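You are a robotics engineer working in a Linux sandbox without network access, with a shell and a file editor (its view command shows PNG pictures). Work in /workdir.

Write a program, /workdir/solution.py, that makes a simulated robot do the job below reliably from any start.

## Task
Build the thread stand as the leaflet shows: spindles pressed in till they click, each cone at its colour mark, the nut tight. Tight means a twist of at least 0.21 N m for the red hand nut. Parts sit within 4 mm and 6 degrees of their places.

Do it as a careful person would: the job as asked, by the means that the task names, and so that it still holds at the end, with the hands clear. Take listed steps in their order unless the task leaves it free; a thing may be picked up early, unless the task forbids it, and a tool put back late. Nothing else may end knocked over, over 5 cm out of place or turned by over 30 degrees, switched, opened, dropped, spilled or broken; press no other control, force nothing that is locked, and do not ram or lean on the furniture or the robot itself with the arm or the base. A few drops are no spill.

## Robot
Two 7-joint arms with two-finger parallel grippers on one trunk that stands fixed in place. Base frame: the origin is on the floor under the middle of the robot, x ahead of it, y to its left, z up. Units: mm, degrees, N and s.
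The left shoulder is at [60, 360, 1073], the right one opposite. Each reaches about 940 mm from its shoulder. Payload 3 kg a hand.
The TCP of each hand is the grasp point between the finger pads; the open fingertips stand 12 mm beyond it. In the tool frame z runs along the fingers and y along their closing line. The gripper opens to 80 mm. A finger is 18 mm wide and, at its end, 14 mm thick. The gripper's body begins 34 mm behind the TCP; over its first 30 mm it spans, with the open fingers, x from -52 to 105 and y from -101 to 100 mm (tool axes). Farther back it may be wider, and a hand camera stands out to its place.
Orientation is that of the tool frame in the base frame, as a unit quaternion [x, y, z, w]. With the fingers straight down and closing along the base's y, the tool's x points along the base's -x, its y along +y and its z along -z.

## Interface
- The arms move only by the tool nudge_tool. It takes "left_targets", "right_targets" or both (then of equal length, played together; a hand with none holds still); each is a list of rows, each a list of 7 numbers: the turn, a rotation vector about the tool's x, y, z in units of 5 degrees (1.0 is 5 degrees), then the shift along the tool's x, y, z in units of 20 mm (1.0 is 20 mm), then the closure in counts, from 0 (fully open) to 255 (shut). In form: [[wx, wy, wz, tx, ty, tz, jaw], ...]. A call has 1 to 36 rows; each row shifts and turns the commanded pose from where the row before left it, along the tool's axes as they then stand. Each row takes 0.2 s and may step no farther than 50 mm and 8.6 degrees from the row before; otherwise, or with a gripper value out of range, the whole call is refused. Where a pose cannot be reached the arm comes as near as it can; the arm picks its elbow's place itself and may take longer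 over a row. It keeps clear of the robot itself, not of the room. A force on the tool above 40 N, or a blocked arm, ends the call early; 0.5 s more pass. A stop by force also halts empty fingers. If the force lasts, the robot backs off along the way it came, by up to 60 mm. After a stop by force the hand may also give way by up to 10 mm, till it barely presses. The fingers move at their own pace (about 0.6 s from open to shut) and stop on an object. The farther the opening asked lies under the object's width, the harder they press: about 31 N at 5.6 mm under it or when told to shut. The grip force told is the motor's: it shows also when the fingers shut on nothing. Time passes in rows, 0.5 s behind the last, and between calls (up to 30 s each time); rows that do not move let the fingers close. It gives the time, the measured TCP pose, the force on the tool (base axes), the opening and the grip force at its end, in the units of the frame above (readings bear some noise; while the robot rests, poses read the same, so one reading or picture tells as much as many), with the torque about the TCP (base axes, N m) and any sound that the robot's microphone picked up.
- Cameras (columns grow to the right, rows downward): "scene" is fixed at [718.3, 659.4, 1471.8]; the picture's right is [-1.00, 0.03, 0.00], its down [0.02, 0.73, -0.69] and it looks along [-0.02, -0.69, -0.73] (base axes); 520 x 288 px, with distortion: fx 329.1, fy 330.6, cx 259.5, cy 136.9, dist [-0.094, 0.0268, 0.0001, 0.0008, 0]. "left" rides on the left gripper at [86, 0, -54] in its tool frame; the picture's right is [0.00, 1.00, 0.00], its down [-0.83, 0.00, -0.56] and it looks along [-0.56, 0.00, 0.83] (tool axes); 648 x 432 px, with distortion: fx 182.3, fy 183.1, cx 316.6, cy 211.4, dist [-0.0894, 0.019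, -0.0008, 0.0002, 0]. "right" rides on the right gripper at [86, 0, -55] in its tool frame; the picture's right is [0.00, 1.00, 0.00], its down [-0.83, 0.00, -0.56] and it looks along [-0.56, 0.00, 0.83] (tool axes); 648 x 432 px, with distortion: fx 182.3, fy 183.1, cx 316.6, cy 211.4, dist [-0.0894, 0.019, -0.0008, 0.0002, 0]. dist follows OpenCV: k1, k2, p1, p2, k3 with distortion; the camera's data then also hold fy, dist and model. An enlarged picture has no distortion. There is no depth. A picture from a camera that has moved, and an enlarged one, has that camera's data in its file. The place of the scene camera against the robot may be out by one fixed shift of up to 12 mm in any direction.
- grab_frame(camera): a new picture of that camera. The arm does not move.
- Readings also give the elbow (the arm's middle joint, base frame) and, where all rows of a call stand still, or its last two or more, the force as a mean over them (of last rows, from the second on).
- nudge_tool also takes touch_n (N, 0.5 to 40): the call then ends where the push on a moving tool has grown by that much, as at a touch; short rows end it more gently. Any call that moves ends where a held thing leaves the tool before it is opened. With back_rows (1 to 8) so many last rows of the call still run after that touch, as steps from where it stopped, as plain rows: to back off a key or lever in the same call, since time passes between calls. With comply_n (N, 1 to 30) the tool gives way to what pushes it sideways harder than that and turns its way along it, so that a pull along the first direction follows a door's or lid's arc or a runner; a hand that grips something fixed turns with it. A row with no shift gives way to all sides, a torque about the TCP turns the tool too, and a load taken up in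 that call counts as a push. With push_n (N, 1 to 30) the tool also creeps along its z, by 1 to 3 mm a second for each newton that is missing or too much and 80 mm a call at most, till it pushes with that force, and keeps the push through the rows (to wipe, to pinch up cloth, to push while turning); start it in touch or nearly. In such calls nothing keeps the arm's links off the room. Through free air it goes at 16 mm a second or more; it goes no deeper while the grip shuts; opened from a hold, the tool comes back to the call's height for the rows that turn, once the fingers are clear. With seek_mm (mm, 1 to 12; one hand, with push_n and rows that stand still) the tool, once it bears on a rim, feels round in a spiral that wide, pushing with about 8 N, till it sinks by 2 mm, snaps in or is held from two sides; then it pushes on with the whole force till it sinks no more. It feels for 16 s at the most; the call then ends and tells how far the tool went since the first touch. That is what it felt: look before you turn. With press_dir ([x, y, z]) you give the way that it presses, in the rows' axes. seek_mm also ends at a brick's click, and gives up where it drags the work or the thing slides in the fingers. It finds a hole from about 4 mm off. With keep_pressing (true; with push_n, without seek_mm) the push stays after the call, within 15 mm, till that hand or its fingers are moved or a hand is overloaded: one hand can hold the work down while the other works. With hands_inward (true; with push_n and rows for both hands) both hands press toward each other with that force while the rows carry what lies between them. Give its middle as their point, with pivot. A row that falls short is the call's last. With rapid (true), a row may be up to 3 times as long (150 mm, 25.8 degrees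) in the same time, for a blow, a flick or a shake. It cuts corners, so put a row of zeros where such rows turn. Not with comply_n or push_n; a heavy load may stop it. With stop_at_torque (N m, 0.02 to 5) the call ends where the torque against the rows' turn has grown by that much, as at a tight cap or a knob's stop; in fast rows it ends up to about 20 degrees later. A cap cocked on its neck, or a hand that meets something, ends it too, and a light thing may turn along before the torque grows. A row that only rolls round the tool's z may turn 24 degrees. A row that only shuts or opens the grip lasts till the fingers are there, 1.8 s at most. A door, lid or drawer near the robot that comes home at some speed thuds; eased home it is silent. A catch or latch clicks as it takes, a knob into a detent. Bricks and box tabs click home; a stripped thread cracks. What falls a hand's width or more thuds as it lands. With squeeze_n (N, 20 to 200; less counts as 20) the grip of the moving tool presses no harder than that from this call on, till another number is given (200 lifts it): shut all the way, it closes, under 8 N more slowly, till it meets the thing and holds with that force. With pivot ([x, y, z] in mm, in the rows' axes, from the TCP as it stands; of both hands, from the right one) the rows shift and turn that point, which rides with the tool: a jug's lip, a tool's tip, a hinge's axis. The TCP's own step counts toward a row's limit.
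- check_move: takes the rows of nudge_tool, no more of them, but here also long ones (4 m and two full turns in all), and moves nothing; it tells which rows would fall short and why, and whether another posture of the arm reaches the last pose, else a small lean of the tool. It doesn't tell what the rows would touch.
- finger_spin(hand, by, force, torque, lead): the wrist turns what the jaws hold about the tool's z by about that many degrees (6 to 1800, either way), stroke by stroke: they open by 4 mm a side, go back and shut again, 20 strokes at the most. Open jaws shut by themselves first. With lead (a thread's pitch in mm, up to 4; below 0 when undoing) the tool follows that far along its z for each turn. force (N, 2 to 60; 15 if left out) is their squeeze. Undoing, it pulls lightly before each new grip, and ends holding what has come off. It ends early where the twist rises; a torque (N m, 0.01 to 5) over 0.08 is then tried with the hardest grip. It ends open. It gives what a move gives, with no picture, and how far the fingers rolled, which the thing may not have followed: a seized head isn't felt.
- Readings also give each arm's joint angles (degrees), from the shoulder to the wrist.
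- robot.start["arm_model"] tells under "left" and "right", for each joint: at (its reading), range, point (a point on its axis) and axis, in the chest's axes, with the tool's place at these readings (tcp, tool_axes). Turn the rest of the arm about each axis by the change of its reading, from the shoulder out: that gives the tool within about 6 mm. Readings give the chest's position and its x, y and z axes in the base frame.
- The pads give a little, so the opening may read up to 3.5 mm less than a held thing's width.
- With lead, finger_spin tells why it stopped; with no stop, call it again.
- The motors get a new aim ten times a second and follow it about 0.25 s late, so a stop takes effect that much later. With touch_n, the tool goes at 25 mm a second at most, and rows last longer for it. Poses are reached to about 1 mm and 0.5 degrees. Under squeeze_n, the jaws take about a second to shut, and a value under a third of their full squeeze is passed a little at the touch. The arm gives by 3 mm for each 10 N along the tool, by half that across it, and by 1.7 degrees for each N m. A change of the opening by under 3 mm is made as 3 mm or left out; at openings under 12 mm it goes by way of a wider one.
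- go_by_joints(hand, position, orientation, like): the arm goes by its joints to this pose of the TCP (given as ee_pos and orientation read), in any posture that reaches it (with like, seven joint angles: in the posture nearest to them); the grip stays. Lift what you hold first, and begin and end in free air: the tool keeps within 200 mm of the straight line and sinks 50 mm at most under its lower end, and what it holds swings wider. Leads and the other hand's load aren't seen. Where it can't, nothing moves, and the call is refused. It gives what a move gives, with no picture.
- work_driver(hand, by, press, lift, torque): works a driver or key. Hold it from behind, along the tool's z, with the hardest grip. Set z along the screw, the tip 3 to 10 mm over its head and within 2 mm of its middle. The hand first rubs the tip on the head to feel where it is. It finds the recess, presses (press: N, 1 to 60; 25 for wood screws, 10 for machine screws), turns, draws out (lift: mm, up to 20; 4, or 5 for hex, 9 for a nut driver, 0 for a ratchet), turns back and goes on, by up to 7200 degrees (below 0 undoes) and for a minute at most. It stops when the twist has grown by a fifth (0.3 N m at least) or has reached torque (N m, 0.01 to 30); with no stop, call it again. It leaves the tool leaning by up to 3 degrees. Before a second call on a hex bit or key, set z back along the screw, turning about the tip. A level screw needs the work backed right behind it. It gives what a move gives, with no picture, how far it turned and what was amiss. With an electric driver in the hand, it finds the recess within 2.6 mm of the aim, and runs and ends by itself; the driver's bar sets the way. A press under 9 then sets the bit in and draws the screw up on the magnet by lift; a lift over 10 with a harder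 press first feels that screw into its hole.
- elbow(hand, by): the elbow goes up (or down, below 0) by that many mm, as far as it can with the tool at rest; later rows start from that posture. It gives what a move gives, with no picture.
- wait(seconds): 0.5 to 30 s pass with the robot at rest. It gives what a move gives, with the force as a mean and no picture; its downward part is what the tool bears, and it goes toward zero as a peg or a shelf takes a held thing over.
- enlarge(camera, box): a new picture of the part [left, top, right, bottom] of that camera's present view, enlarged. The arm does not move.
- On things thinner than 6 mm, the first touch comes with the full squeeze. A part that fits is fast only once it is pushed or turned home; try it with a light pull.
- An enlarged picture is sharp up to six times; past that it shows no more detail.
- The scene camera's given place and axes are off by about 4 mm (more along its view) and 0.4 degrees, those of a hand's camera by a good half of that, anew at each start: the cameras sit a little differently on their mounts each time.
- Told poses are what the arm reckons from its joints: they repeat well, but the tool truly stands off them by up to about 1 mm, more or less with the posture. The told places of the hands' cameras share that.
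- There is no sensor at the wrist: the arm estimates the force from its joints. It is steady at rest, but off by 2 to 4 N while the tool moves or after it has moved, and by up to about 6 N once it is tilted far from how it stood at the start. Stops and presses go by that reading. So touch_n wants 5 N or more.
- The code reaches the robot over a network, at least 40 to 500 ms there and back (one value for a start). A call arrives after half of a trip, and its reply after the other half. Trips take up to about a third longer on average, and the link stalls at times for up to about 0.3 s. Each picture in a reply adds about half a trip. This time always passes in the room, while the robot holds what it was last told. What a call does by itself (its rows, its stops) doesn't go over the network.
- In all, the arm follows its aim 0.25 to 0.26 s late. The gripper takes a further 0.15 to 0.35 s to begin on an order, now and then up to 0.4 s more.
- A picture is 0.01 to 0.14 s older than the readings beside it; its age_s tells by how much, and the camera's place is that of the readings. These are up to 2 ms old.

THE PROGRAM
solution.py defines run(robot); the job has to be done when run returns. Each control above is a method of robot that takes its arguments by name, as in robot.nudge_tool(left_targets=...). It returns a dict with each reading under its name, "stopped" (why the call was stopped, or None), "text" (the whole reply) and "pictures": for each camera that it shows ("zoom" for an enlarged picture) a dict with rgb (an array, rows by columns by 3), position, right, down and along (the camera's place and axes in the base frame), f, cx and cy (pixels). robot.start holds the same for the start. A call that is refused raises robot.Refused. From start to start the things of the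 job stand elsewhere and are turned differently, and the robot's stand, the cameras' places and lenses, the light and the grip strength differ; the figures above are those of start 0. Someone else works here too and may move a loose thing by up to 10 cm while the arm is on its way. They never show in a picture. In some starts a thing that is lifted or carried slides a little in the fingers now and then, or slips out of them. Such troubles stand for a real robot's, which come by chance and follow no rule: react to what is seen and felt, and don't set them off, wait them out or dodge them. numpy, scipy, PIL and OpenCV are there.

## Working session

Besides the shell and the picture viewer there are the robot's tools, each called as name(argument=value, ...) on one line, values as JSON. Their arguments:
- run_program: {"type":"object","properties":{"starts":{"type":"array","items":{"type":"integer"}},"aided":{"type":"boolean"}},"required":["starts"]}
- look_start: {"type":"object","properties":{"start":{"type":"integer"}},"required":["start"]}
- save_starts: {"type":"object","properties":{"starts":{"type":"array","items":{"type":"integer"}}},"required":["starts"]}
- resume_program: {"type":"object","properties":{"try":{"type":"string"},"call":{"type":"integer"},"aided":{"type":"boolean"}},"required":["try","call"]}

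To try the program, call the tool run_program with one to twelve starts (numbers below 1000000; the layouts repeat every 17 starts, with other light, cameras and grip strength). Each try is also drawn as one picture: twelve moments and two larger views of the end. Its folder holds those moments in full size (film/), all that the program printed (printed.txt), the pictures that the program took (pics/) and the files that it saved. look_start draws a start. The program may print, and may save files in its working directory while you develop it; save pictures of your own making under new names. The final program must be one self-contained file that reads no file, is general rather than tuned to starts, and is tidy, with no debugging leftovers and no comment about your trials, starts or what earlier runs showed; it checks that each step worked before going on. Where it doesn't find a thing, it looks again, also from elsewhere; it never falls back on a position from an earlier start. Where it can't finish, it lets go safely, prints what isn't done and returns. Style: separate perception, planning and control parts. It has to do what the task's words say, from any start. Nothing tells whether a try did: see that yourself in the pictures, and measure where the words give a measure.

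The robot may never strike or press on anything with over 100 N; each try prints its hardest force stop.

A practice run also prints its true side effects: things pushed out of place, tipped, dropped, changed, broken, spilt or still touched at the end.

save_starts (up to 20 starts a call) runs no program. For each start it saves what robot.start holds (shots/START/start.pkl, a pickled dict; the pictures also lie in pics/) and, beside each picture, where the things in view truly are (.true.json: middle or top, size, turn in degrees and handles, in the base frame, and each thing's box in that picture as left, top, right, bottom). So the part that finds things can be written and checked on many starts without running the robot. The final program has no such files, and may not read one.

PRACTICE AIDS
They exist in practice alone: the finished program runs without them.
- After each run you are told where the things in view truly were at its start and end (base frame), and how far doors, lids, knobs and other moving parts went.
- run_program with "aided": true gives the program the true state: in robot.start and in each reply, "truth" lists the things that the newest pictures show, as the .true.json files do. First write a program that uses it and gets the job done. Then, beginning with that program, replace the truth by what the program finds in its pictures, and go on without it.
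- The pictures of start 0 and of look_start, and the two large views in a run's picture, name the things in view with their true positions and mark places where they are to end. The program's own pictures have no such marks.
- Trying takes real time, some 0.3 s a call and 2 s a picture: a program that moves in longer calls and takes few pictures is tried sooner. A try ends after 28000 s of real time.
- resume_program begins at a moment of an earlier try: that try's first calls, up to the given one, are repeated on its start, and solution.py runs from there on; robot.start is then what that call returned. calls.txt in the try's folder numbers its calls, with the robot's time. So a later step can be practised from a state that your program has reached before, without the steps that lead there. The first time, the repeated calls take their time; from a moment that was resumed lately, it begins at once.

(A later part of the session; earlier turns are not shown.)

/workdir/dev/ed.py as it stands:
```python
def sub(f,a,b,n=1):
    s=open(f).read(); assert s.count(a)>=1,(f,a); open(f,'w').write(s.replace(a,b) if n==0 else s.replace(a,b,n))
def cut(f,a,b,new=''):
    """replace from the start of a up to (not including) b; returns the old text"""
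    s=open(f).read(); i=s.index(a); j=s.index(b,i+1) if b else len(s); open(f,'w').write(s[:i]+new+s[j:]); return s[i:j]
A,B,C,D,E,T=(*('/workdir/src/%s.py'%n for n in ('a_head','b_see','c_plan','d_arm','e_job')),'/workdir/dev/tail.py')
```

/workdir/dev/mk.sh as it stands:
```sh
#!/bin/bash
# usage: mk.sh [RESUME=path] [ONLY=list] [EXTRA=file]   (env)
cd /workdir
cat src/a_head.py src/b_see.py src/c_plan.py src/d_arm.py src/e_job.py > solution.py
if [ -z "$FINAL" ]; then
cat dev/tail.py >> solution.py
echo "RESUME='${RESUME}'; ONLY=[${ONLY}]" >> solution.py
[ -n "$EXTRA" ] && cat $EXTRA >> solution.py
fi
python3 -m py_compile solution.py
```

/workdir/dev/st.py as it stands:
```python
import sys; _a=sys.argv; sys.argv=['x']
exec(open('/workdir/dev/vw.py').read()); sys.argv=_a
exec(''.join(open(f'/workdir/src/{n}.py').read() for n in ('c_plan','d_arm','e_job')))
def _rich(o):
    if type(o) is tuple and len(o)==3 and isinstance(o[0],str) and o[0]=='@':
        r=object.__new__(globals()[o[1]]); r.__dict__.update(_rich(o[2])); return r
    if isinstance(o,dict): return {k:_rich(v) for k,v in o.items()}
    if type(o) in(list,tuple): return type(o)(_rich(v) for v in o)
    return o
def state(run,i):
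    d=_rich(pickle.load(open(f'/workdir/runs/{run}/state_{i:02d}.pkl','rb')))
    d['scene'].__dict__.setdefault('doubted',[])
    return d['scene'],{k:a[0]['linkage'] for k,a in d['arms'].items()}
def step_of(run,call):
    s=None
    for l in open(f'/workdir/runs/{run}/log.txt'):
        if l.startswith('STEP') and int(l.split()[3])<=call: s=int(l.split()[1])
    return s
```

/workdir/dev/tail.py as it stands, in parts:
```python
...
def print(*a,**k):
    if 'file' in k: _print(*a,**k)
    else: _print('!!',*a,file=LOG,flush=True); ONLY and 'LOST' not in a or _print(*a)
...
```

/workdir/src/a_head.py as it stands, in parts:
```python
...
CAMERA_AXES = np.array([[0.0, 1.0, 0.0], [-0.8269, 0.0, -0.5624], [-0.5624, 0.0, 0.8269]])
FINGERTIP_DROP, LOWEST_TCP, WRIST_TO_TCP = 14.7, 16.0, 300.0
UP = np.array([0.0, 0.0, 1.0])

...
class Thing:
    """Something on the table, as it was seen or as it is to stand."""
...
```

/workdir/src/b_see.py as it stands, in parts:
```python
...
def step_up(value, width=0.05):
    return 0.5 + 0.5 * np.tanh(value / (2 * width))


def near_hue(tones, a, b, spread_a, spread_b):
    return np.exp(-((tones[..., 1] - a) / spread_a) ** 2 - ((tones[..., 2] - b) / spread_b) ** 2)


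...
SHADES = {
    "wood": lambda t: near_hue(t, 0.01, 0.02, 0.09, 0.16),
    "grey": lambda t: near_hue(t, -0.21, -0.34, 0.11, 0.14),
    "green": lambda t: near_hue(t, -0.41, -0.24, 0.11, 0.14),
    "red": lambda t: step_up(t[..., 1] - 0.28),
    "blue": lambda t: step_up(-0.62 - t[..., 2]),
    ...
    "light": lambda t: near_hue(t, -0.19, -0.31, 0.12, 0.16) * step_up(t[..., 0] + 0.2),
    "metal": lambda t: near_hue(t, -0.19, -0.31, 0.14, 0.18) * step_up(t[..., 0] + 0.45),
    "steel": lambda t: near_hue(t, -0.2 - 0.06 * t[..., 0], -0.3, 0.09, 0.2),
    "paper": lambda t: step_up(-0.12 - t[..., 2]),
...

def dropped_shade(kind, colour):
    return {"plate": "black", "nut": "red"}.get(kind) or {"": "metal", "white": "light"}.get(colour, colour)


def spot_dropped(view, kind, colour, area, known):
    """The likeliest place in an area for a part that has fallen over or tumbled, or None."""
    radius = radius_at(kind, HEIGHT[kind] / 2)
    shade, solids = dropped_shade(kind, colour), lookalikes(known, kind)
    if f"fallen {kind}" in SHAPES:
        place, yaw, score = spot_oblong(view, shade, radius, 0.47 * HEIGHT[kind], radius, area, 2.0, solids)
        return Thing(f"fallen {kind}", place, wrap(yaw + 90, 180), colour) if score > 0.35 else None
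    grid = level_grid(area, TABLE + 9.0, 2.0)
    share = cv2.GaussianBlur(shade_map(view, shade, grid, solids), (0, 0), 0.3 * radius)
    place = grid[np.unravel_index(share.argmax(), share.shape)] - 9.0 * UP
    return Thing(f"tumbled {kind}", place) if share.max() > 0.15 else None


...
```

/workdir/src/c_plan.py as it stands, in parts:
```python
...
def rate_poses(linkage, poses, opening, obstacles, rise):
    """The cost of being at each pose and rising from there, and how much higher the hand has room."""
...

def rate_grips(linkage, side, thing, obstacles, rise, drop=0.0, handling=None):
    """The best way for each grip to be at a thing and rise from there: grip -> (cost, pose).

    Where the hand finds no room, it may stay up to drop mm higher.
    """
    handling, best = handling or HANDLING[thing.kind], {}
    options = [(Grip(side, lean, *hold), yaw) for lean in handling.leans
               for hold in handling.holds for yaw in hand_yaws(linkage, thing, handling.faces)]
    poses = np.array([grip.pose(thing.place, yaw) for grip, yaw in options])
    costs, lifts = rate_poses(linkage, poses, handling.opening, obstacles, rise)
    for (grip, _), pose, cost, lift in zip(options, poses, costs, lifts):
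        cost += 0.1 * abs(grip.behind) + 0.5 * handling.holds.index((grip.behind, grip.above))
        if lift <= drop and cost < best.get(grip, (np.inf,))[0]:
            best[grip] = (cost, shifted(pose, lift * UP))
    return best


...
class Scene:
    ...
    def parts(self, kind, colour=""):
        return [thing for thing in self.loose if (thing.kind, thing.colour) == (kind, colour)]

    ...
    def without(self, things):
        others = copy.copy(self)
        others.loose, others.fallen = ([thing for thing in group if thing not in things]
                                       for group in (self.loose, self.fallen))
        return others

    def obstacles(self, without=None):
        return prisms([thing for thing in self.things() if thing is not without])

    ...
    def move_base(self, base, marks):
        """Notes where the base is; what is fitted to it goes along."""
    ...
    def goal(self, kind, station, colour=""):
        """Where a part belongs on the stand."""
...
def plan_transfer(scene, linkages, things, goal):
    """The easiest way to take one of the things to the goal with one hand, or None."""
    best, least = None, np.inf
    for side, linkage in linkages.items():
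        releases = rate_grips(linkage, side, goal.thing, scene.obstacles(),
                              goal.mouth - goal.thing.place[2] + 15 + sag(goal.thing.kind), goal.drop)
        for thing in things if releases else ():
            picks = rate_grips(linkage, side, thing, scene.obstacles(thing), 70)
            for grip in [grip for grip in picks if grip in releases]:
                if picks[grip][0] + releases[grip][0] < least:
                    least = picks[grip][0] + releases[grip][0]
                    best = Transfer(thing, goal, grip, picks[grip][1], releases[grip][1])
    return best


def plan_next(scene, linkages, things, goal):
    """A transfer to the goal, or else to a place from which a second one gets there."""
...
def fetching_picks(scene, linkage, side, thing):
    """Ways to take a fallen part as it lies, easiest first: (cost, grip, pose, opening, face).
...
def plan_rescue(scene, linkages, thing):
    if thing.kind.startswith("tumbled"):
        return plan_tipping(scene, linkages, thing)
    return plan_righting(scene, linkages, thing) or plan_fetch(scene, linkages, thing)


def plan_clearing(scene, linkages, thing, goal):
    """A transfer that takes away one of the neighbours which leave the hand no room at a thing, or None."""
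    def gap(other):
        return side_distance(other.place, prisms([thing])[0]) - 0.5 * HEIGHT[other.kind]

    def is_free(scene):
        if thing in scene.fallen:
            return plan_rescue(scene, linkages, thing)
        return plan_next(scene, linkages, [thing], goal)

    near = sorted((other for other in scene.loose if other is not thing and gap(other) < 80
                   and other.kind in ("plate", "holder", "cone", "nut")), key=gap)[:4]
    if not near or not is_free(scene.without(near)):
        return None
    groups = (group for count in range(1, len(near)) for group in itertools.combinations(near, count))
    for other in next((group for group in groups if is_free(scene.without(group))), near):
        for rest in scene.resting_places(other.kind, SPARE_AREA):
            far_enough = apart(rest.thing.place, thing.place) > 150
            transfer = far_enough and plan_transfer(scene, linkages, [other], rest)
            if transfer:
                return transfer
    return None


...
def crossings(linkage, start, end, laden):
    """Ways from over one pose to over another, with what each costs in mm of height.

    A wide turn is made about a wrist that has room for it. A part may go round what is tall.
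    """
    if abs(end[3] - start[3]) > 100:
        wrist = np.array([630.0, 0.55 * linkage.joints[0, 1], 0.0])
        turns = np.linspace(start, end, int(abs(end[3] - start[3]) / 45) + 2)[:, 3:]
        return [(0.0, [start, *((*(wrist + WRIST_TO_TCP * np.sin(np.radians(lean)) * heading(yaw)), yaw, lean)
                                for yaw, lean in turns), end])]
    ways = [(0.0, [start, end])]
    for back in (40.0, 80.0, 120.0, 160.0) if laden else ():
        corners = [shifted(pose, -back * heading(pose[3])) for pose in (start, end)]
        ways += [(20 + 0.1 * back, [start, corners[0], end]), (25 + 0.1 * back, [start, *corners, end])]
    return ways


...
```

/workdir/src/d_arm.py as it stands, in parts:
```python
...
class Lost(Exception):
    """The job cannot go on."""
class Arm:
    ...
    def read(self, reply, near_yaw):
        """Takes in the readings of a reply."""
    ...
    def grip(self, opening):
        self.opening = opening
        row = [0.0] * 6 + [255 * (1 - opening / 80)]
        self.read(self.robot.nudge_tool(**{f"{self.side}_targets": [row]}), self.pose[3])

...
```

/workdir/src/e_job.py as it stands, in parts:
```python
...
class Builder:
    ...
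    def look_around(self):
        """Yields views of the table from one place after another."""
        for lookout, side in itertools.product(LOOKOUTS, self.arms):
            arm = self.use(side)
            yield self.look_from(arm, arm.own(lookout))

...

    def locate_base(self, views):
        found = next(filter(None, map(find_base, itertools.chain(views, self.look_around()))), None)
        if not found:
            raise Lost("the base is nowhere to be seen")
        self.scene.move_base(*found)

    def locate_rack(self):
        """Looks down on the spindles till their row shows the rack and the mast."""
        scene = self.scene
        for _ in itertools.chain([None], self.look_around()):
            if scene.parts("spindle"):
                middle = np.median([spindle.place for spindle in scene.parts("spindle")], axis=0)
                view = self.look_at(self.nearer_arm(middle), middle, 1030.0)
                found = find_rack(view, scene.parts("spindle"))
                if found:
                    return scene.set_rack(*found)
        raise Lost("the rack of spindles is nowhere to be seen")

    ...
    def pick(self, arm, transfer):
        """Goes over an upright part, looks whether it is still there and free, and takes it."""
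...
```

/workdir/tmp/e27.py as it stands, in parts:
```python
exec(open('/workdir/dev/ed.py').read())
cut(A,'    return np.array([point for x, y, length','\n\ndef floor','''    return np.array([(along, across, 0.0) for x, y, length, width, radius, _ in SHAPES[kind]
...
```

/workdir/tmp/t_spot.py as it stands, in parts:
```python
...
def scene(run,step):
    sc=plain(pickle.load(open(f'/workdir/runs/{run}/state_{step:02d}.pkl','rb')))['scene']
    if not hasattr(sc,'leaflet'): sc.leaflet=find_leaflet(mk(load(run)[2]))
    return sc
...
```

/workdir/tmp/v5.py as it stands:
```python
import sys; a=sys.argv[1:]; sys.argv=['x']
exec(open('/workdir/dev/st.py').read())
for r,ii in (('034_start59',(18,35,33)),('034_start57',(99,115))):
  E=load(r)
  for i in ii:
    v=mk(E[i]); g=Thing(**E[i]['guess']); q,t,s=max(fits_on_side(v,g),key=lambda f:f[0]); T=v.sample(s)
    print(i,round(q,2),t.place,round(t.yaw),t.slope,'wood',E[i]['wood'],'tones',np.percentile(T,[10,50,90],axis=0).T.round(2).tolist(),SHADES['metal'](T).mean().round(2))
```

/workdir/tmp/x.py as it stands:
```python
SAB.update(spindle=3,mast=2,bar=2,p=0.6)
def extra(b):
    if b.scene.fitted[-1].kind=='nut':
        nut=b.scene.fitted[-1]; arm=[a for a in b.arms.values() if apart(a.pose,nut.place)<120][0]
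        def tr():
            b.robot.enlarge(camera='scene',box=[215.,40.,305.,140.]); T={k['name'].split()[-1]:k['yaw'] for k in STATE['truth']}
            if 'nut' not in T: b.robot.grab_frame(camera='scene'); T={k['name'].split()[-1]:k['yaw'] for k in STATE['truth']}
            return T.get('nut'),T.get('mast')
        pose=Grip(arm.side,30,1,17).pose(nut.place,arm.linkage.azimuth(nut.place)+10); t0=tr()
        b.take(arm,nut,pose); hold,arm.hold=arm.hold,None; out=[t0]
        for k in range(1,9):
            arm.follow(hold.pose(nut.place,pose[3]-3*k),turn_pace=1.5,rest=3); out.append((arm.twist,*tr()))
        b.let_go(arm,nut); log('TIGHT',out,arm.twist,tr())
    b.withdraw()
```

View /workdir/tmp/m.png

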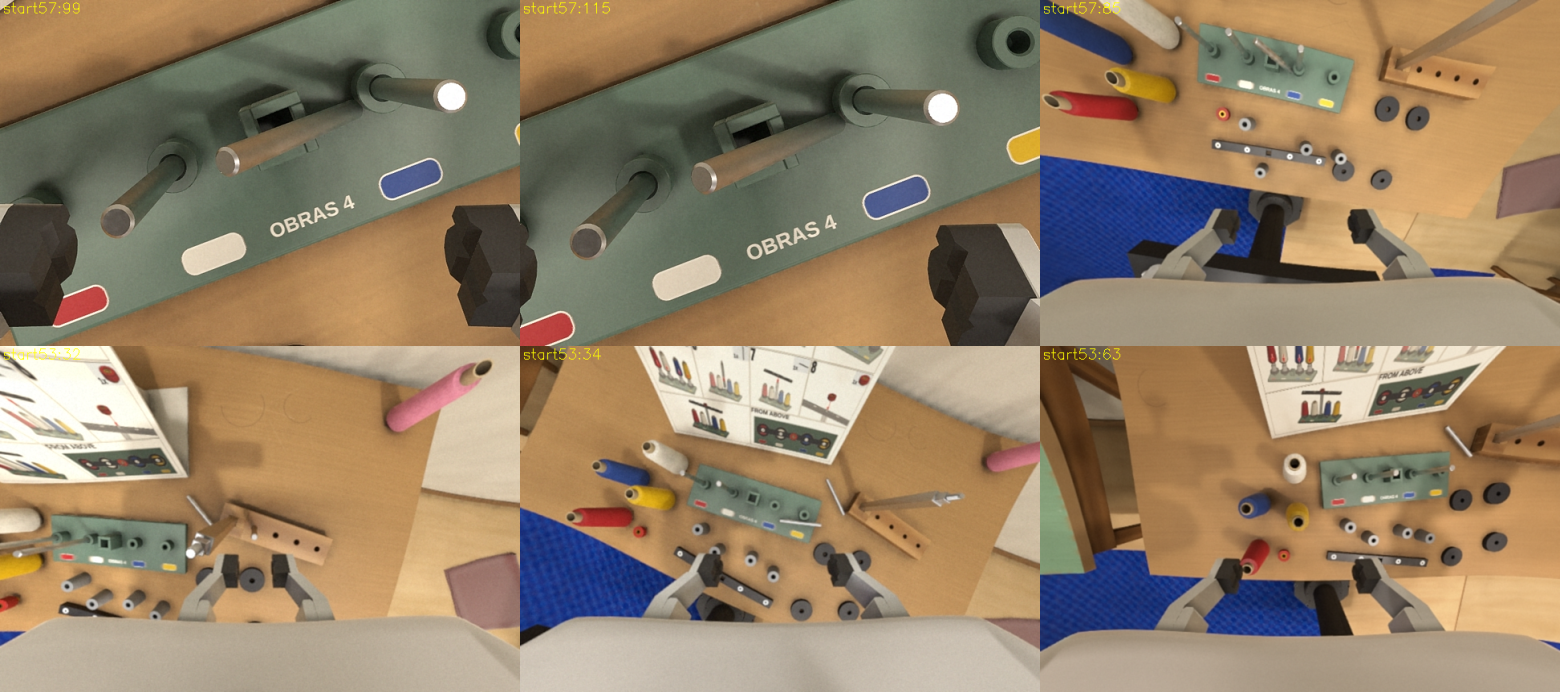

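```bash
cd /workdir; grep -E "NOTE|note|!!" runs/034_start53/log.txt | sed -n 1,22p | cut -c1-140; cat > tmp/t9.py <<'E'
import sys; sys.argv=['x']
exec(open('/workdir/dev/st.py').read())
for r,p,y in (('034_start51',(857,-169),41),('034_start53',(868,-165),40)):
    sc,lk=state(r,3); sc.loose=[t for t in sc.loose if t.kind!='spindle']; print(sc.fallen,sc.leaflet.place,sc.leaflet.yaw)
    th=sc.fallen[0] if sc.fallen else Thing('fallen spindle',np.r_[p,740.],y); sc.fallen=[th]
    mast=sc.parts('mast')
    for name,s in (('all',sc),('no mast',sc.without(mast)),('nothing',sc.without(sc.loose))):
        t0=time.time(); w=[x for side,l in lk.items() for x in fetching_picks(s,l,side,th)]; print(name,len(w),w[:1],bool(plan_rescue(s,lk,th)),round(time.time()-t0,1))
E
python3 tmp/t9.py
```

```text
NOTE sabotage [ 798.4 -148.7  965.8   15.6   35. ] 0.0
!! Trying again: dropped 32.
NOTE fallen 15 fallen spindle [ 874.5 -171.9  740. ] 49 0.0 q 0.68 True []
NOTE fallen 17 fallen spindle [ 874.3 -171.8  740. ] 49 0.0 q 0.66 True []
NOTE fallen 24 fallen spindle [ 874.6 -172.   740. ] 49 0.0 q 0.66 True []
NOTE fallen 31 fallen spindle [ 874.5 -171.8  740. ] 49 0.0 q 0.66 True []
NOTE sabotage [ 784.3 -121.8  913.5   17.9   30.3] 0.0
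!! Trying again: dropped 115.
NOTE fallen 38 fallen spindle [ 778.4 -111.8  756. ] -73 0.0 q 0.54 True [([779.0, -112.0, 761.0], -163.0, 90)]
NOTE fallen 40 fallen spindle [ 874.4 -171.7  740. ] 49 0.0 q 0.66 True []
NOTE fallen 42 fallen spindle [ 778.2 -111.9  756. ] -73 0.0 q 0.55 True [([779.0, -112.0, 761.0], -163.0, 90)]
NOTE take fallen spindle Grip(side='right', lean=np.float64(15.0), behind=-40.0, above=16.0) [ 790.  -150.1  772.   -72.8   15. ] -> fallen 
NOTE fallen 44 fallen spindle [ 699.9 -400.5  740. ] -90 0.0 q 0.63 True [([701.0, -400.0, 745.0], -180.0, 90)]
NOTE fallen 46 fallen spindle [ 874.4 -171.5  740. ] 49 0.0 q 0.66 True []
NOTE fallen 48 fallen spindle [ 700.  -400.3  740. ] -90 0.0 q 0.63 True [([701.0, -400.0, 745.0], -180.0, 90)]
NOTE take fallen spindle Grip(side='right', lean=66.0, behind=0, above=72.0) [ 700.1 -422.3  756.   -89.8  -24. ] -> spindle [ 798.4 -111.7 
NOTE fallen 51 fallen spindle [ 874.3 -171.4  740. ] 49 0.0 q 0.67 True []
NOTE fallen 58 fallen spindle [ 874.5 -171.7  740. ] 49 0.0 q 0.68 True []
!! Trying again: no spindle is to be had.
NOTE fallen 62 fallen spindle [ 874.3 -171.7  740. ] 49 0.0 q 0.68 True []
!! Trying again: no spindle is to be had.
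NOTE fallen 66 fallen spindle [ 874.  -171.6  740. ] 49 0.0 q 0.67 True []
[Thing(kind='fallen spindle', place=array([ 857.01, -169.41,  740.  ]), yaw=np.float64(41.0), colour='', slope=np.float64(0.0), tilt=0.0)] [947.87 133.26 740.  ] -16
all 0 [] False 8.5
no mast 13 [(np.float64(3.2516776186299645), Grip(side='right', lean=np.float64(30.0), behind=-40.0, above=16.0), array([ 887.2 , -143.17,  756.  ,   21.  ,   30.  ]), np.float64(49.19324194155077), np.int64(0))] True 10.9
nothing 13 [(np.float64(3.2516776186299645), Grip(side='right', lean=np.float64(30.0), behind=-40.0, above=16.0), array([ 887.2 , -143.17,  756.  ,   21.  ,   30.  ]), np.float64(49.19324194155077), np.int64(0))] True 7.5
[Thing(kind='fallen spindle', place=array([ 874.32, -171.38,  740.  ]), yaw=np.float64(48.75), colour='', slope=np.float64(0.0), tilt=0.0)] [906.29  78.47 740.  ] 12
all 0 [] False 8.6
no mast 28 [(np.float64(2.001505479221498), Grip(side='right', lean=np.float64(30.0), behind=-22.0, above=16.0), array([ 888.82, -154.84,  756.  ,   10.75,   30.  ]), np.float64(58.7533234278467), np.int64(0))] True 9.4
nothing 28 [(np.float64(2.001505479221498), Grip(side='right', lean=np.float64(30.0), behind=-22.0, above=16.0), array([ 888.82, -154.84,  756.  ,   10.75,   30.  ]), np.float64(58.7533234278467), np.int64(0))] True 4.7
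```

```bash
cd /workdir; cat > tmp/e28.py <<'E'
exec(open('/workdir/dev/ed.py').read())
sub(B,'''    "metal": lambda t: near_hue(t, -0.19, -0.31, 0.14, 0.18) * step_up(t[..., 0] + 0.45),
''','''    "glare": lambda t: SHADES["paper"](t) * step_up(t[..., 0] - 0.45),
    "metal": lambda t: np.maximum(near_hue(t, -0.19, -0.31, 0.14, 0.18) * step_up(t[..., 0] + 0.45),
                                  SHADES["glare"](t)),
''')
cut(B,'def dropped_shade','\n\ndef spot_dropped','''def dropped_shade(kind, colour):
    return {"plate": "black", "nut": "red"}.get(kind, "metal" if colour in ("", "white") else colour)
''')
sub(A,'FINGERTIP_DROP, LOWEST_TCP, WRIST_TO_TCP = 14.7, 16.0, 300.0','FINGERTIP_DROP, LOWEST_TCP, WRIST_TO_TCP = 14.7, 16.0, 300.0\nWIDE_TURN = 100.0')
sub(C,'if abs(end[3] - start[3]) > 100:','if abs(end[3] - start[3]) > WIDE_TURN:')
sub(C,'def rate_grips(linkage, side, thing, obstacles, rise, drop=0.0, handling=None):','def rate_grips(linkage, side, thing, obstacles, rise, drop=0.0, handling=None, next_yaw=None):')
sub(C,'''    Where the hand finds no room, it may stay up to drop mm higher.
''','''    Where the hand finds no room, it may stay up to drop mm higher. A wide turn to next_yaw costs extra.
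''')
sub(C,'''    costs, lifts = rate_poses(linkage, poses, handling.opening, obstacles, rise)
    for (grip, _), pose''','''    costs, lifts = rate_poses(linkage, poses, handling.opening, obstacles, rise)
    if next_yaw is not None:
        costs += 6.0 * (np.abs(poses[:, 3] - next_yaw) > WIDE_TURN)
    for (grip, _), pose''')
sub(C,'''            picks = rate_grips(linkage, side, thing, scene.obstacles(thing), 70)
''','''            _, easiest = min(releases.values(), key=lambda way: way[0])
            picks = rate_grips(linkage, side, thing, scene.obstacles(thing), 70, next_yaw=easiest[3])
''')
cut(C,'    near = sorted((other for other in scene.loose','    if not near or','''    near = [other for other in scene.loose if other is not thing and gap(other) < 80]
    near = (sorted((other for other in near if other.kind in ("plate", "holder", "cone", "nut")), key=gap)[:4]
            + [other for other in near if other.kind == "mast"])
''')
cut(E,'    def locate_base','    def locate_rack','''    def locate_base(self, views):
        """Finds the base. If it is covered now, it counts as being where it was seen last."""
        found = next(filter(None, map(find_base, itertools.chain(views, self.look_around()))), None)
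        if found:
            self.scene.move_base(*found)
        elif not self.scene.base:
            raise Lost("the base is nowhere to be seen")

''')
E
python3 tmp/e28.py; cat > tmp/t10.py <<'E'
import sys; sys.argv=['x']
exec(open('/workdir/dev/st.py').read())
for r in sorted(glob.glob('runs/033_*')):
    r=r[5:]; out=[]
    for i,k in ((16,'mast'),(17,'bar')):
        sc,lk=state(r,i); t=plan_next(sc,lk,sc.parts(k),sc.goal(k,0.0)); out.append((t.grip.side[0],t.grip.lean,t.grip.behind,int(t.pick[3]),int(t.release[3]),t.goal.guide is not None))
    print(r,out)
for r in ('034_start51','034_start53'):
    sc,lk=state(r,3); sc.loose=[t for t in sc.loose if t.kind!='spindle']; t0=time.time()
    t=plan_clearing(sc,lk,sc.fallen[0],sc.goal('spindle',-124)); print(t and (t.thing.name,t.pick,t.release),time.time()-t0)
E
python3 tmp/t10.py; python3 tmp/v5.py | cut -c1-30,120-
```

```text
033_start34 [('r', 40, 0, -7, 0, True), ('l', 40, 0, 263, 270, True)]
033_start35 [('r', 40, 0, 10, -1, True), ('r', 40, 0, -267, -271, True)]
033_start36 [('r', 40, 0, -9, 6, True), ('l', 35, 0, 264, 276, True)]
033_start37 [('r', 40, 0, -1, -5, True), ('r', 40, 0, -263, -275, True)]
033_start38 [('r', 40, 0, 15, -10, True), ('r', 40, 0, -269, -280, True)]
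033_start39 [('r', 40, 0, 6, 1, True), ('l', 30, 0, 265, 271, True)]
033_start40 [('r', 40, 0, 1, -2, True), ('l', 40, 0, 270, 267, True)]
033_start41 [('r', 40, 0, 6, -2, True), ('r', 30, 0, -266, -272, True)]
033_start42 [('r', 40, 0, -2, 10, True), ('l', 40, 0, 276, 280, True)]
033_start43 [('r', 40, 0, -12, 9, True), ('l', 35, 0, 277, 279, True)]
033_start44 [('r', 40, 0, -1, 0, True), ('l', 30, 0, 272, 270, True)]
033_start45 [('r', 40, 0, 14, 0, True), ('l', 40, 0, 262, 270, True)]
('mast', array([ 839.37, -236.55,  913.  ,   -7.77,   40.  ]), array([570., 200., 908.,   0.,  40.])) 6.264809846878052
('mast', array([ 875.59, -238.06,  913.  ,   -9.3 ,   40.  ]), array([ 700., -400.,  908.,    0.,   40.])) 8.0209481716156
18 0.83 [640.29 -86.48 740.  ]0.41, -0.4]] 0.91
35 0.67 [640.31 -86.03 740.  ]0.42, -0.41]] 0.92
33 0.72 [640.37 -85.98 740.  ]0.38, -0.35]] 0.83
99 0.47 [804.82  43.39 773.55], -0.23, -0.11]] 0.34
115 0.48 [804.43  -1.95 784.  , -0.2, -0.14]] 0.33
```

```bash
cd /workdir; echo "SAB.update(spindle=2,p=0.6)" > tmp/x.py; EXTRA=tmp/x.py dev/mk.sh
```

```text
(no output)
```

run_program(starts=[51,53,59,52,54,56,63,64,65,66], aided=true)

```text
start 51: the program ran to its end; ended at 1674 s after 699 calls; force stops 0; side effects: none; picture: runs/035_start51/film.png
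truly, at the start (base frame, mm): stand base middle [803.0, 13.0, 762.0], turned -90.0 degrees; black cone plate middle [626.0, -218.0, 745.0], turned -85.0 degrees; cone holder middle [660.0, 133.0, 757.0], turned -86.0 degrees; red thread cone middle [603.0, 299.0, 794.0], turned -64.0 degrees; black cone plate middle [636.0, -297.0, 745.0], turned -88.0 degrees; cone holder middle [709.0, 57.0, 757.0], turned -94.0 degrees; white thread cone middle [817.0, 243.0, 794.0], turned -86.0 degrees; black cone plate middle [732.0, -222.0, 745.0], turned -82.0 degrees; cone holder middle [663.0, -51.0, 757.0], turned -113.0 degrees; blue thread cone middle [832.0, 333.0, 794.0], turned -119.0 degrees; black cone plate middle [720.0, -304.0, 745.0], turned -96.0 degrees; cone holder middle [681.0, -120.0, 757.0], turned -111.0 degrees; yellow thread cone middle [684.0, 206.0, 794.0], turned -89.0 degrees; square mast middle [839.0, -237.0, 851.0], turned -98.0 degrees; thread guide bar middle [599.0, -5.0, 746.0], turned -97.0 degrees; spindle middle [833.0, -281.0, 795.0], turned -98.0 degrees
truly, at the end (base frame, mm): stand base middle [803.0, 13.0, 762.0], turned -90.0 degrees; black cone plate middle [811.0, 138.0, 777.0], turned -59.0 degrees; red thread cone middle [809.0, 136.0, 836.0], turned -16.0 degrees; black cone plate middle [812.0, -110.0, 777.0], turned -23.0 degrees; white thread cone middle [813.0, 66.0, 836.0], turned -95.0 degrees; black cone plate middle [811.0, 66.0, 777.0], turned -44.0 degrees; blue thread cone middle [813.0, -37.0, 836.0], turned -149.0 degrees; black cone plate middle [812.0, -38.0, 777.0], turned -80.0 degrees; yellow thread cone middle [813.0, -110.0, 836.0], turned -109.0 degrees; square mast middle [811.0, 13.0, 862.0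], turned -91.0 degrees; thread guide bar middle [811.0, 13.0, 952.0], turned -92.0 degrees; red hand nut middle [811.0, 13.0, 966.0], turned -137.0 degrees; pin block middle [827.0, -326.0, 752.0], turned -98.0 degrees
Trying again: dropped 33.
Trying again: dropped 143.
Trying again: the plate slipped out of the fingers.
Trying again: the fingers did not close on the holder.

start 53: the program ran to its end; ended at 1676 s after 701 calls; force stops 1, the hardest at 40 N; side effects: none; picture: runs/035_start53/film.png
truly, at the start (base frame, mm): stand base middle [777.0, 11.0, 762.0], turned -84.0 degrees; black cone plate middle [576.0, -209.0, 745.0], turned -101.0 degrees; cone holder middle [666.0, 103.0, 757.0], turned -100.0 degrees; red thread cone middle [603.0, 319.0, 794.0], turned -85.0 degrees; black cone plate middle [617.0, -327.0, 745.0], turned -99.0 degrees; cone holder middle [635.0, 45.0, 757.0], turned -87.0 degrees; white thread cone middle [791.0, 232.0, 794.0], turned -103.0 degrees; black cone plate middle [732.0, -203.0, 745.0], turned -94.0 degrees; cone holder middle [652.0, -40.0, 757.0], turned -65.0 degrees; blue thread cone middle [716.0, 315.0, 794.0], turned -104.0 degrees; black cone plate middle [750.0, -298.0, 745.0], turned -72.0 degrees; cone holder middle [638.0, -103.0, 757.0], turned -80.0 degrees; yellow thread cone middle [694.0, 225.0, 794.0], turned -92.0 degrees; square mast middle [875.0, -238.0, 851.0], turned -99.0 degrees; thread guide bar middle [574.0, 8.0, 746.0], turned -95.0 degrees; spindle middle [868.0, -283.0, 795.0], turned -99.0 degrees
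truly, at the end (base frame, mm): stand base middle [777.0, 11.0, 762.0], turned -84.0 degrees; black cone plate middle [772.0, 135.0, 777.0], turned -80.0 degrees; red thread cone middle [774.0, 135.0, 836.0], turned -33.0 degrees; black cone plate middle [791.0, -39.0, 777.0], turned -111.0 degrees; white thread cone middle [782.0, 65.0, 836.0], turned -121.0 degrees; black cone plate middle [799.0, -111.0, 777.0], turned -102.0 degrees; blue thread cone middle [791.0, -38.0, 836.0], turned -133.0 degrees; black cone plate middle [780.0, 63.0, 777.0], turned -39.0 degrees; yellow thread cone middle [801.0, -112.0, 836.0], turned -116.0 degrees; square mast middle [785.0, 12.0, 862.0], turned -81.0 degrees; thread guide bar middle [785.0, 12.0, 952.0], turned -85.0 degrees; red hand nut middle [785.0, 12.0, 966.0], turned 157.0 degrees; pin block middle [861.0, -327.0, 752.0], turned -99.0 degrees
Trying again: dropped 33.
Trying again: the fallen spindle slipped out of the fingers.
Trying again: the fingers did not close on the spindle.
Trying again: dropped 190.

start 59: the program ran to its end; ended at 1255 s after 525 calls; force stops 0; side effects: none; picture: runs/035_start59/film.png
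truly, at the start (base frame, mm): stand base middle [811.0, 9.0, 762.0], turned -80.0 degrees; black cone plate middle [606.0, -190.0, 745.0], turned -90.0 degrees; cone holder middle [628.0, 90.0, 757.0], turned -61.0 degrees; red thread cone middle [581.0, 308.0, 794.0], turned -101.0 degrees; black cone plate middle [620.0, -304.0, 745.0], turned -83.0 degrees; cone holder middle [686.0, 48.0, 757.0], turned -78.0 degrees; white thread cone middle [839.0, 234.0, 794.0], turned -91.0 degrees; black cone plate middle [685.0, -219.0, 745.0], turned -97.0 degrees; cone holder middle [642.0, -40.0, 757.0], turned -94.0 degrees; blue thread cone middle [881.0, 316.0, 794.0], turned -78.0 degrees; black cone plate middle [736.0, -343.0, 745.0], turned -80.0 degrees; cone holder middle [623.0, -125.0, 757.0], turned -100.0 degrees; yellow thread cone middle [720.0, 243.0, 794.0], turned -79.0 degrees; square mast middle [834.0, -221.0, 851.0], turned -92.0 degrees; thread guide bar middle [563.0, -5.0, 746.0], turned -84.0 degrees; spindle middle [832.0, -266.0, 795.0], turned -92.0 degrees
truly, at the end (base frame, mm): stand base middle [811.0, 9.0, 762.0], turned -80.0 degrees; black cone plate middle [842.0, -111.0, 777.0], turned -50.0 degrees; red thread cone middle [799.0, 134.0, 836.0], turned -46.0 degrees; black cone plate middle [829.0, -40.0, 777.0], turned -78.0 degrees; white thread cone middle [811.0, 63.0, 836.0], turned -96.0 degrees; black cone plate middle [798.0, 133.0, 777.0], turned -66.0 degrees; blue thread cone middle [830.0, -40.0, 836.0], turned -113.0 degrees; black cone plate middle [810.0, 62.0, 777.0], turned -26.0 degrees; yellow thread cone middle [843.0, -112.0, 836.0], turned -134.0 degrees; square mast middle [819.0, 11.0, 862.0],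 turned -81.0 degrees; thread guide bar middle [819.0, 11.0, 952.0], turned -83.0 degrees; red hand nut middle [819.0, 11.0, 966.0], turned -169.0 degrees; pin block middle [831.0, -311.0, 752.0], turned -92.0 degrees

start 52: the program ran to its end; ended at 1624 s after 722 calls; force stops 0; side effects: none; picture: runs/035_start52/film.png
truly, at the start (base frame, mm): stand base middle [789.0, 7.0, 762.0], turned -91.0 degrees; black cone plate middle [577.0, -177.0, 745.0], turned -99.0 degrees; cone holder middle [609.0, 102.0, 757.0], turned -84.0 degrees; red thread cone middle [610.0, 306.0, 794.0], turned -113.0 degrees; black cone plate middle [623.0, -346.0, 745.0], turned -117.0 degrees; cone holder middle [682.0, 74.0, 757.0], turned -81.0 degrees; white thread cone middle [798.0, 247.0, 794.0], turned -89.0 degrees; black cone plate middle [659.0, -213.0, 745.0], turned -104.0 degrees; cone holder middle [694.0, -6.0, 757.0], turned -82.0 degrees; blue thread cone middle [767.0, 369.0, 794.0], turned -121.0 degrees; black cone plate middle [716.0, -305.0, 745.0], turned -121.0 degrees; cone holder middle [621.0, -65.0, 757.0], turned -95.0 degrees; yellow thread cone middle [698.0, 273.0, 794.0], turned -74.0 degrees; square mast middle [826.0, -202.0, 851.0], turned -79.0 degrees; thread guide bar middle [557.0, 12.0, 746.0], turned -87.0 degrees; spindle middle [835.0, -246.0, 795.0], turned -79.0 degrees
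truly, at the end (base frame, mm): stand base middle [789.0, 7.0, 762.0], turned -91.0 degrees; black cone plate middle [801.0, 131.0, 777.0], turned -79.0 degrees; red thread cone middle [800.0, 129.0, 836.0], turned -70.0 degrees; black cone plate middle [794.0, -117.0, 777.0], turned -49.0 degrees; white thread cone middle [798.0, 59.0, 836.0], turned -101.0 degrees; black cone plate middle [799.0, 59.0, 777.0], turned -71.0 degrees; blue thread cone middle [798.0, -46.0, 836.0], turned -157.0 degrees; black cone plate middle [797.0, -45.0, 777.0], turned -98.0 degrees; yellow thread cone middle [796.0, -118.0, 836.0], turned -130.0 degrees; square mast middle [797.0, 7.0, 862.0], turned -90.0 degrees; thread guide bar middle [797.0, 7.0, 952.0], turned -91.0 degrees; red hand nut middle [797.0, 7.0, 966.0], turned -164.0 degrees; pin block middle [844.0, -291.0, 752.0], turned -79.0 degrees
Trying again: dropped 32.
Trying again: the fingers did not close on the spindle.
Trying again: dropped 183.

start 54: the program ran to its end; ended at 1597 s after 662 calls; force stops 0; side effects: none; picture: runs/035_start54/film.png
truly, at the start (base frame, mm): stand base middle [822.0, -3.0, 762.0], turned -96.0 degrees; black cone plate middle [579.0, -196.0, 745.0], turned -99.0 degrees; cone holder middle [711.0, 118.0, 757.0], turned -76.0 degrees; red thread cone middle [732.0, 315.0, 794.0], turned -83.0 degrees; black cone plate middle [645.0, -307.0, 745.0], turned -101.0 degrees; cone holder middle [676.0, 25.0, 757.0], turned -72.0 degrees; white thread cone middle [881.0, 246.0, 794.0], turned -69.0 degrees; black cone plate middle [750.0, -220.0, 745.0], turned -86.0 degrees; cone holder middle [681.0, -33.0, 757.0], turned -97.0 degrees; blue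 thread cone middle [881.0, 342.0, 794.0], turned -67.0 degrees; black cone plate middle [727.0, -315.0, 745.0], turned -94.0 degrees; cone holder middle [713.0, -130.0, 757.0], turned -91.0 degrees; yellow thread cone middle [779.0, 224.0, 794.0], turned -114.0 degrees; square mast middle [834.0, -248.0, 851.0], turned -91.0 degrees; thread guide bar middle [608.0, 19.0, 746.0], turned -84.0 degrees; spindle middle [833.0, -293.0, 795.0], turned -91.0 degrees
truly, at the end (base frame, mm): stand base middle [822.0, -3.0, 762.0], turned -96.0 degrees; black cone plate middle [843.0, 120.0, 777.0], turned -64.0 degrees; red thread cone middle [842.0, 120.0, 836.0], turned -43.0 degrees; black cone plate middle [826.0, -55.0, 777.0], turned -81.0 degrees; white thread cone middle [835.0, 49.0, 836.0], turned -80.0 degrees; black cone plate middle [836.0, 48.0, 777.0], turned -29.0 degrees; blue thread cone middle [827.0, -54.0, 836.0], turned -83.0 degrees; black cone plate middle [818.0, -127.0, 777.0], turned -30.0 degrees; yellow thread cone middle [818.0, -126.0, 836.0], turned -134.0 degrees; square mast middle [830.0, -4.0, 862.0], turned -97.0 degrees; thread guide bar middle [830.0, -3.0, 952.0], turned -99.0 degrees; red hand nut middle [830.0, -4.0, 966.0], turned -132.0 degrees; pin block middle [832.0, -338.0, 752.0], turned -91.0 degrees
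Trying again: dropped 32.
Trying again: dropped 138.
Trying again: the plate is no longer where it was.

start 56: the program ran to its end; ended at 1334 s after 605 calls; force stops 0; side effects: none; picture: runs/035_start56/film.png
truly, at the start (base frame, mm): stand base middle [779.0, 26.0, 762.0], turned -89.0 degrees; black cone plate middle [591.0, -207.0, 745.0], turned -108.0 degrees; cone holder middle [637.0, 85.0, 757.0], turned -98.0 degrees; red thread cone middle [712.0, 317.0, 794.0], turned -122.0 degrees; black cone plate middle [611.0, -326.0, 745.0], turned -71.0 degrees; cone holder middle [660.0, 24.0, 757.0], turned -96.0 degrees; white thread cone middle [843.0, 251.0, 794.0], turned -101.0 degrees; black cone plate middle [708.0, -222.0, 745.0], turned -94.0 degrees; cone holder middle [655.0, -45.0, 757.0], turned -83.0 degrees; blue thread cone middle [924.0, 318.0, 794.0], turned -71.0 degrees; black cone plate middle [770.0, -322.0, 745.0], turned -98.0 degrees; cone holder middle [623.0, -127.0, 757.0], turned -105.0 degrees; yellow thread cone middle [697.0, 235.0, 794.0], turned -94.0 degrees; square mast middle [850.0, -264.0, 851.0], turned -83.0 degrees; thread guide bar middle [559.0, 27.0, 746.0], turned -94.0 degrees; spindle middle [855.0, -308.0, 795.0], turned -83.0 degrees
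truly, at the end (base frame, mm): stand base middle [779.0, 26.0, 762.0], turned -89.0 degrees; black cone plate middle [784.0, 149.0, 777.0], turned -112.0 degrees; red thread cone middle [786.0, 150.0, 836.0], turned -76.0 degrees; black cone plate middle [789.0, -98.0, 777.0], turned -5.0 degrees; white thread cone middle [786.0, 79.0, 836.0], turned -110.0 degrees; black cone plate middle [788.0, -26.0, 777.0], turned -73.0 degrees; blue thread cone middle [788.0, -24.0, 836.0], turned -100.0 degrees; black cone plate middle [786.0, 78.0, 777.0], turned -103.0 degrees; yellow thread cone middle [790.0, -99.0, 836.0], turned -118.0 degrees; square mast middle [786.0, 26.0, 862.0], turned -90.0 degrees; thread guide bar middle [786.0, 26.0, 952.0], turned -91.0 degrees; red hand nut middle [786.0, 26.0, 966.0], turned -177.0 degrees; pin block middle [860.0, -353.0, 752.0], turned -83.0 degrees
Trying again: dropped 32.
Trying again: dropped 122.

start 63: the program ran to its end; ended at 552 s after 213 calls; force stops 1, the hardest at 40 N; side effects: none; picture: runs/035_start63/film.png
truly, at the start (base frame, mm): stand base middle [777.0, 8.0, 762.0], turned -93.0 degrees; black cone plate middle [562.0, -176.0, 745.0], turned -93.0 degrees; cone holder middle [662.0, 145.0, 757.0], turned -88.0 degrees; red thread cone middle [646.0, 345.0, 794.0], turned -73.0 degrees; black cone plate middle [583.0, -281.0, 745.0], turned -71.0 degrees; cone holder middle [661.0, 77.0, 757.0], turned -106.0 degrees; white thread cone middle [804.0, 225.0, 794.0], turned -81.0 degrees; black cone plate middle [642.0, -177.0, 745.0], turned -88.0 degrees; cone holder middle [638.0, -35.0, 757.0], turned -71.0 degrees; blue thread cone middle [807.0, 320.0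, 794.0], turned -93.0 degrees; black cone plate middle [720.0, -335.0, 745.0], turned -76.0 degrees; cone holder middle [742.0, -192.0, 757.0], turned -74.0 degrees; yellow thread cone middle [689.0, 258.0, 794.0], turned -90.0 degrees; square mast middle [851.0, -211.0, 851.0], turned -95.0 degrees; thread guide bar middle [556.0, 35.0, 746.0], turned -90.0 degrees; spindle middle [847.0, -256.0, 795.0], turned -95.0 degrees
truly, at the end (base frame, mm): stand base middle [777.0, 8.0, 762.0], turned -93.0 degrees; black cone plate middle [562.0, -176.0, 745.0], turned -93.0 degrees; cone holder middle [662.0, 145.0, 757.0], turned -88.0 degrees; red thread cone middle [646.0, 345.0, 794.0], turned -73.0 degrees; black cone plate middle [583.0, -281.0, 745.0], turned -71.0 degrees; cone holder middle [661.0, 77.0, 757.0], turned -106.0 degrees; white thread cone middle [804.0, 225.0, 794.0], turned -81.0 degrees; black cone plate middle [642.0, -177.0, 745.0], turned -88.0 degrees; cone holder middle [638.0, -35.0, 757.0], turned -71.0 degrees; blue thread cone middle [807.0, 320.0, 794.0], turned -93.0 degrees; black cone plate middle [719.0, -335.0, 745.0], turned -77.0 degrees; cone holder middle [742.0, -192.0, 757.0], turned -74.0 degrees; yellow thread cone middle [689.0, 258.0, 794.0], turned -90.0 degrees; square mast middle [851.0, -211.0, 851.0], turned -95.0 degrees; thread guide bar middle [556.0, 35.0, 746.0], turned -90.0 degrees; spindle middle [788.0, 59.0, 806.0], turned -78.0 degrees
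Trying again: dropped 32.
Trying again: dropped 69.
Trying again: no spindle is to be had.
Trying again: no spindle is to be had.
Trying again: no spindle is to be had.
LOST no spindle is to be had
<run_path>.Lost: no spindle is to be had

start 64: the program ran to its end; ended at 1787 s after 776 calls; force stops 0; side effects: none; picture: runs/035_start64/film.png
truly, at the start (base frame, mm): stand base middle [785.0, 22.0, 762.0], turned -83.0 degrees; black cone plate middle [597.0, -220.0, 745.0], turned -69.0 degrees; cone holder middle [665.0, 100.0, 757.0], turned -120.0 degrees; red thread cone middle [624.0, 354.0, 794.0], turned -78.0 degrees; black cone plate middle [608.0, -333.0, 745.0], turned -98.0 degrees; cone holder middle [657.0, 21.0, 757.0], turned -86.0 degrees; white thread cone middle [836.0, 232.0, 794.0], turned -87.0 degrees; black cone plate middle [702.0, -195.0, 745.0], turned -84.0 degrees; cone holder middle [650.0, -32.0, 757.0], turned -88.0 degrees; blue thread cone middle [830.0, 329.0, 794.0], turned -79.0 degrees; black cone plate middle [703.0, -318.0, 745.0], turned -65.0 degrees; cone holder middle [636.0, -120.0, 757.0], turned -109.0 degrees; yellow thread cone middle [725.0, 247.0, 794.0], turned -69.0 degrees; square mast middle [827.0, -224.0, 851.0], turned -78.0 degrees; thread guide bar middle [571.0, -28.0, 746.0], turned -84.0 degrees; spindle middle [836.0, -268.0, 795.0], turned -78.0 degrees
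truly, at the end (base frame, mm): stand base middle [785.0, 22.0, 762.0], turned -83.0 degrees; black cone plate middle [809.0, -100.0, 777.0], turned 7.0 degrees; red thread cone middle [778.0, 144.0, 836.0], turned -31.0 degrees; black cone plate middle [800.0, -29.0, 777.0], turned -111.0 degrees; white thread cone middle [787.0, 74.0, 836.0], turned -105.0 degrees; black cone plate middle [778.0, 146.0, 777.0], turned -58.0 degrees; blue thread cone middle [798.0, -28.0, 836.0], turned -112.0 degrees; black cone plate middle [787.0, 74.0, 777.0], turned -36.0 degrees; yellow thread cone middle [810.0, -99.0, 836.0], turned -91.0 degrees; square mast middle [793.0, 23.0, 862.0], turned -84.0 degrees; thread guide bar middle [793.0, 23.0, 952.0], turned -86.0 degrees; red hand nut middle [793.0, 23.0, 966.0], turned -155.0 degrees; pin block middle [845.0, -312.0, 752.0], turned -78.0 degrees
Trying again: dropped 32.
Trying again: the spindle slipped out of the fingers.
Trying again: dropped 206.
Trying again: the spindle slipped out of the fingers.

start 65: the program ran to its end; ended at 1712 s after 697 calls; force stops 1, the hardest at 40 N; side effects: none; picture: runs/035_start65/film.png
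truly, at the start (base frame, mm): stand base middle [793.0, 6.0, 762.0], turned -102.0 degrees; black cone plate middle [650.0, -215.0, 745.0], turned -82.0 degrees; cone holder middle [622.0, 119.0, 757.0], turned -107.0 degrees; red thread cone middle [581.0, 308.0, 794.0], turned -101.0 degrees; black cone plate middle [634.0, -303.0, 745.0], turned -99.0 degrees; cone holder middle [632.0, 52.0, 757.0], turned -82.0 degrees; white thread cone middle [791.0, 246.0, 794.0], turned -113.0 degrees; black cone plate middle [730.0, -210.0, 745.0], turned -90.0 degrees; cone holder middle [672.0, -34.0, 757.0], turned -85.0 degrees; blue thread cone middle [701.0, 354.0, 794.0], turned -90.0 degrees; black cone plate middle [731.0, -339.0, 745.0], turned -86.0 degrees; cone holder middle [660.0, -90.0, 757.0], turned -72.0 degrees; yellow thread cone middle [705.0, 223.0, 794.0], turned -78.0 degrees; square mast middle [893.0, -218.0, 851.0], turned -112.0 degrees; thread guide bar middle [565.0, -35.0, 746.0], turned -92.0 degrees; spindle middle [876.0, -260.0, 795.0], turned -112.0 degrees
truly, at the end (base frame, mm): stand base middle [793.0, 6.0, 762.0], turned -102.0 degrees; black cone plate middle [827.0, 125.0, 777.0], turned -54.0 degrees; red thread cone middle [827.0, 124.0, 836.0], turned -73.0 degrees; black cone plate middle [776.0, -117.0, 777.0], turned -28.0 degrees; white thread cone middle [811.0, 56.0, 836.0], turned -126.0 degrees; black cone plate middle [812.0, 56.0, 777.0], turned -77.0 degrees; blue thread cone middle [792.0, -49.0, 836.0], turned -117.0 degrees; black cone plate middle [791.0, -47.0, 777.0], turned -68.0 degrees; yellow thread cone middle [778.0, -117.0, 836.0], turned -100.0 degrees; square mast middle [801.0, 4.0, 862.0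], turned -103.0 degrees; thread guide bar middle [801.0, 5.0, 952.0], turned -104.0 degrees; red hand nut middle [801.0, 4.0, 966.0], turned -172.0 degrees; pin block middle [859.0, -301.0, 752.0], turned -112.0 degrees
Trying again: dropped 32.
Trying again: dropped 106.
Trying again: the fingers did not close on the spindle.

start 66: the program ran to its end; ended at 1408 s after 631 calls; force stops 0; side effects: none; picture: runs/035_start66/film.png
truly, at the start (base frame, mm): stand base middle [761.0, 22.0, 762.0], turned -92.0 degrees; black cone plate middle [577.0, -202.0, 745.0], turned -106.0 degrees; cone holder middle [661.0, 128.0, 757.0], turned -100.0 degrees; red thread cone middle [617.0, 332.0, 794.0], turned -68.0 degrees; black cone plate middle [633.0, -306.0, 745.0], turned -115.0 degrees; cone holder middle [662.0, 54.0, 757.0], turned -91.0 degrees; white thread cone middle [796.0, 241.0, 794.0], turned -89.0 degrees; black cone plate middle [698.0, -217.0, 745.0], turned -111.0 degrees; cone holder middle [664.0, -50.0, 757.0], turned -112.0 degrees; blue thread cone middle [781.0, 327.0, 794.0], turned -125.0 degrees; black cone plate middle [738.0, -315.0, 745.0], turned -90.0 degrees; cone holder middle [650.0, -123.0, 757.0], turned -71.0 degrees; yellow thread cone middle [698.0, 227.0, 794.0], turned -88.0 degrees; square mast middle [850.0, -242.0, 851.0], turned -100.0 degrees; thread guide bar middle [562.0, 65.0, 746.0], turned -96.0 degrees; spindle middle [842.0, -286.0, 795.0], turned -100.0 degrees
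truly, at the end (base frame, mm): stand base middle [761.0, 22.0, 762.0], turned -92.0 degrees; black cone plate middle [774.0, 145.0, 777.0], turned -82.0 degrees; red thread cone middle [772.0, 144.0, 836.0], turned -38.0 degrees; white thread cone middle [773.0, 74.0, 836.0], turned -100.0 degrees; black cone plate middle [766.0, -102.0, 777.0], turned -48.0 degrees; blue thread cone middle [767.0, -28.0, 836.0], turned -157.0 degrees; black cone plate middle [771.0, 74.0, 777.0], turned -62.0 degrees; yellow thread cone middle [767.0, -102.0, 836.0], turned -110.0 degrees; square mast middle [769.0, 22.0, 862.0], turned -91.0 degrees; thread guide bar middle [769.0, 22.0, 952.0], turned -94.0 degrees; red hand nut middle [769.0, 22.0, 966.0], turned 172.0 degrees; pin block middle [834.0, -331.0, 752.0], turned -100.0 degrees
Trying again: dropped 32.
Trying again: dropped 158.
Trying again: the holder is no longer where it was.
Trying again: the red cone slipped out of the fingers.
```

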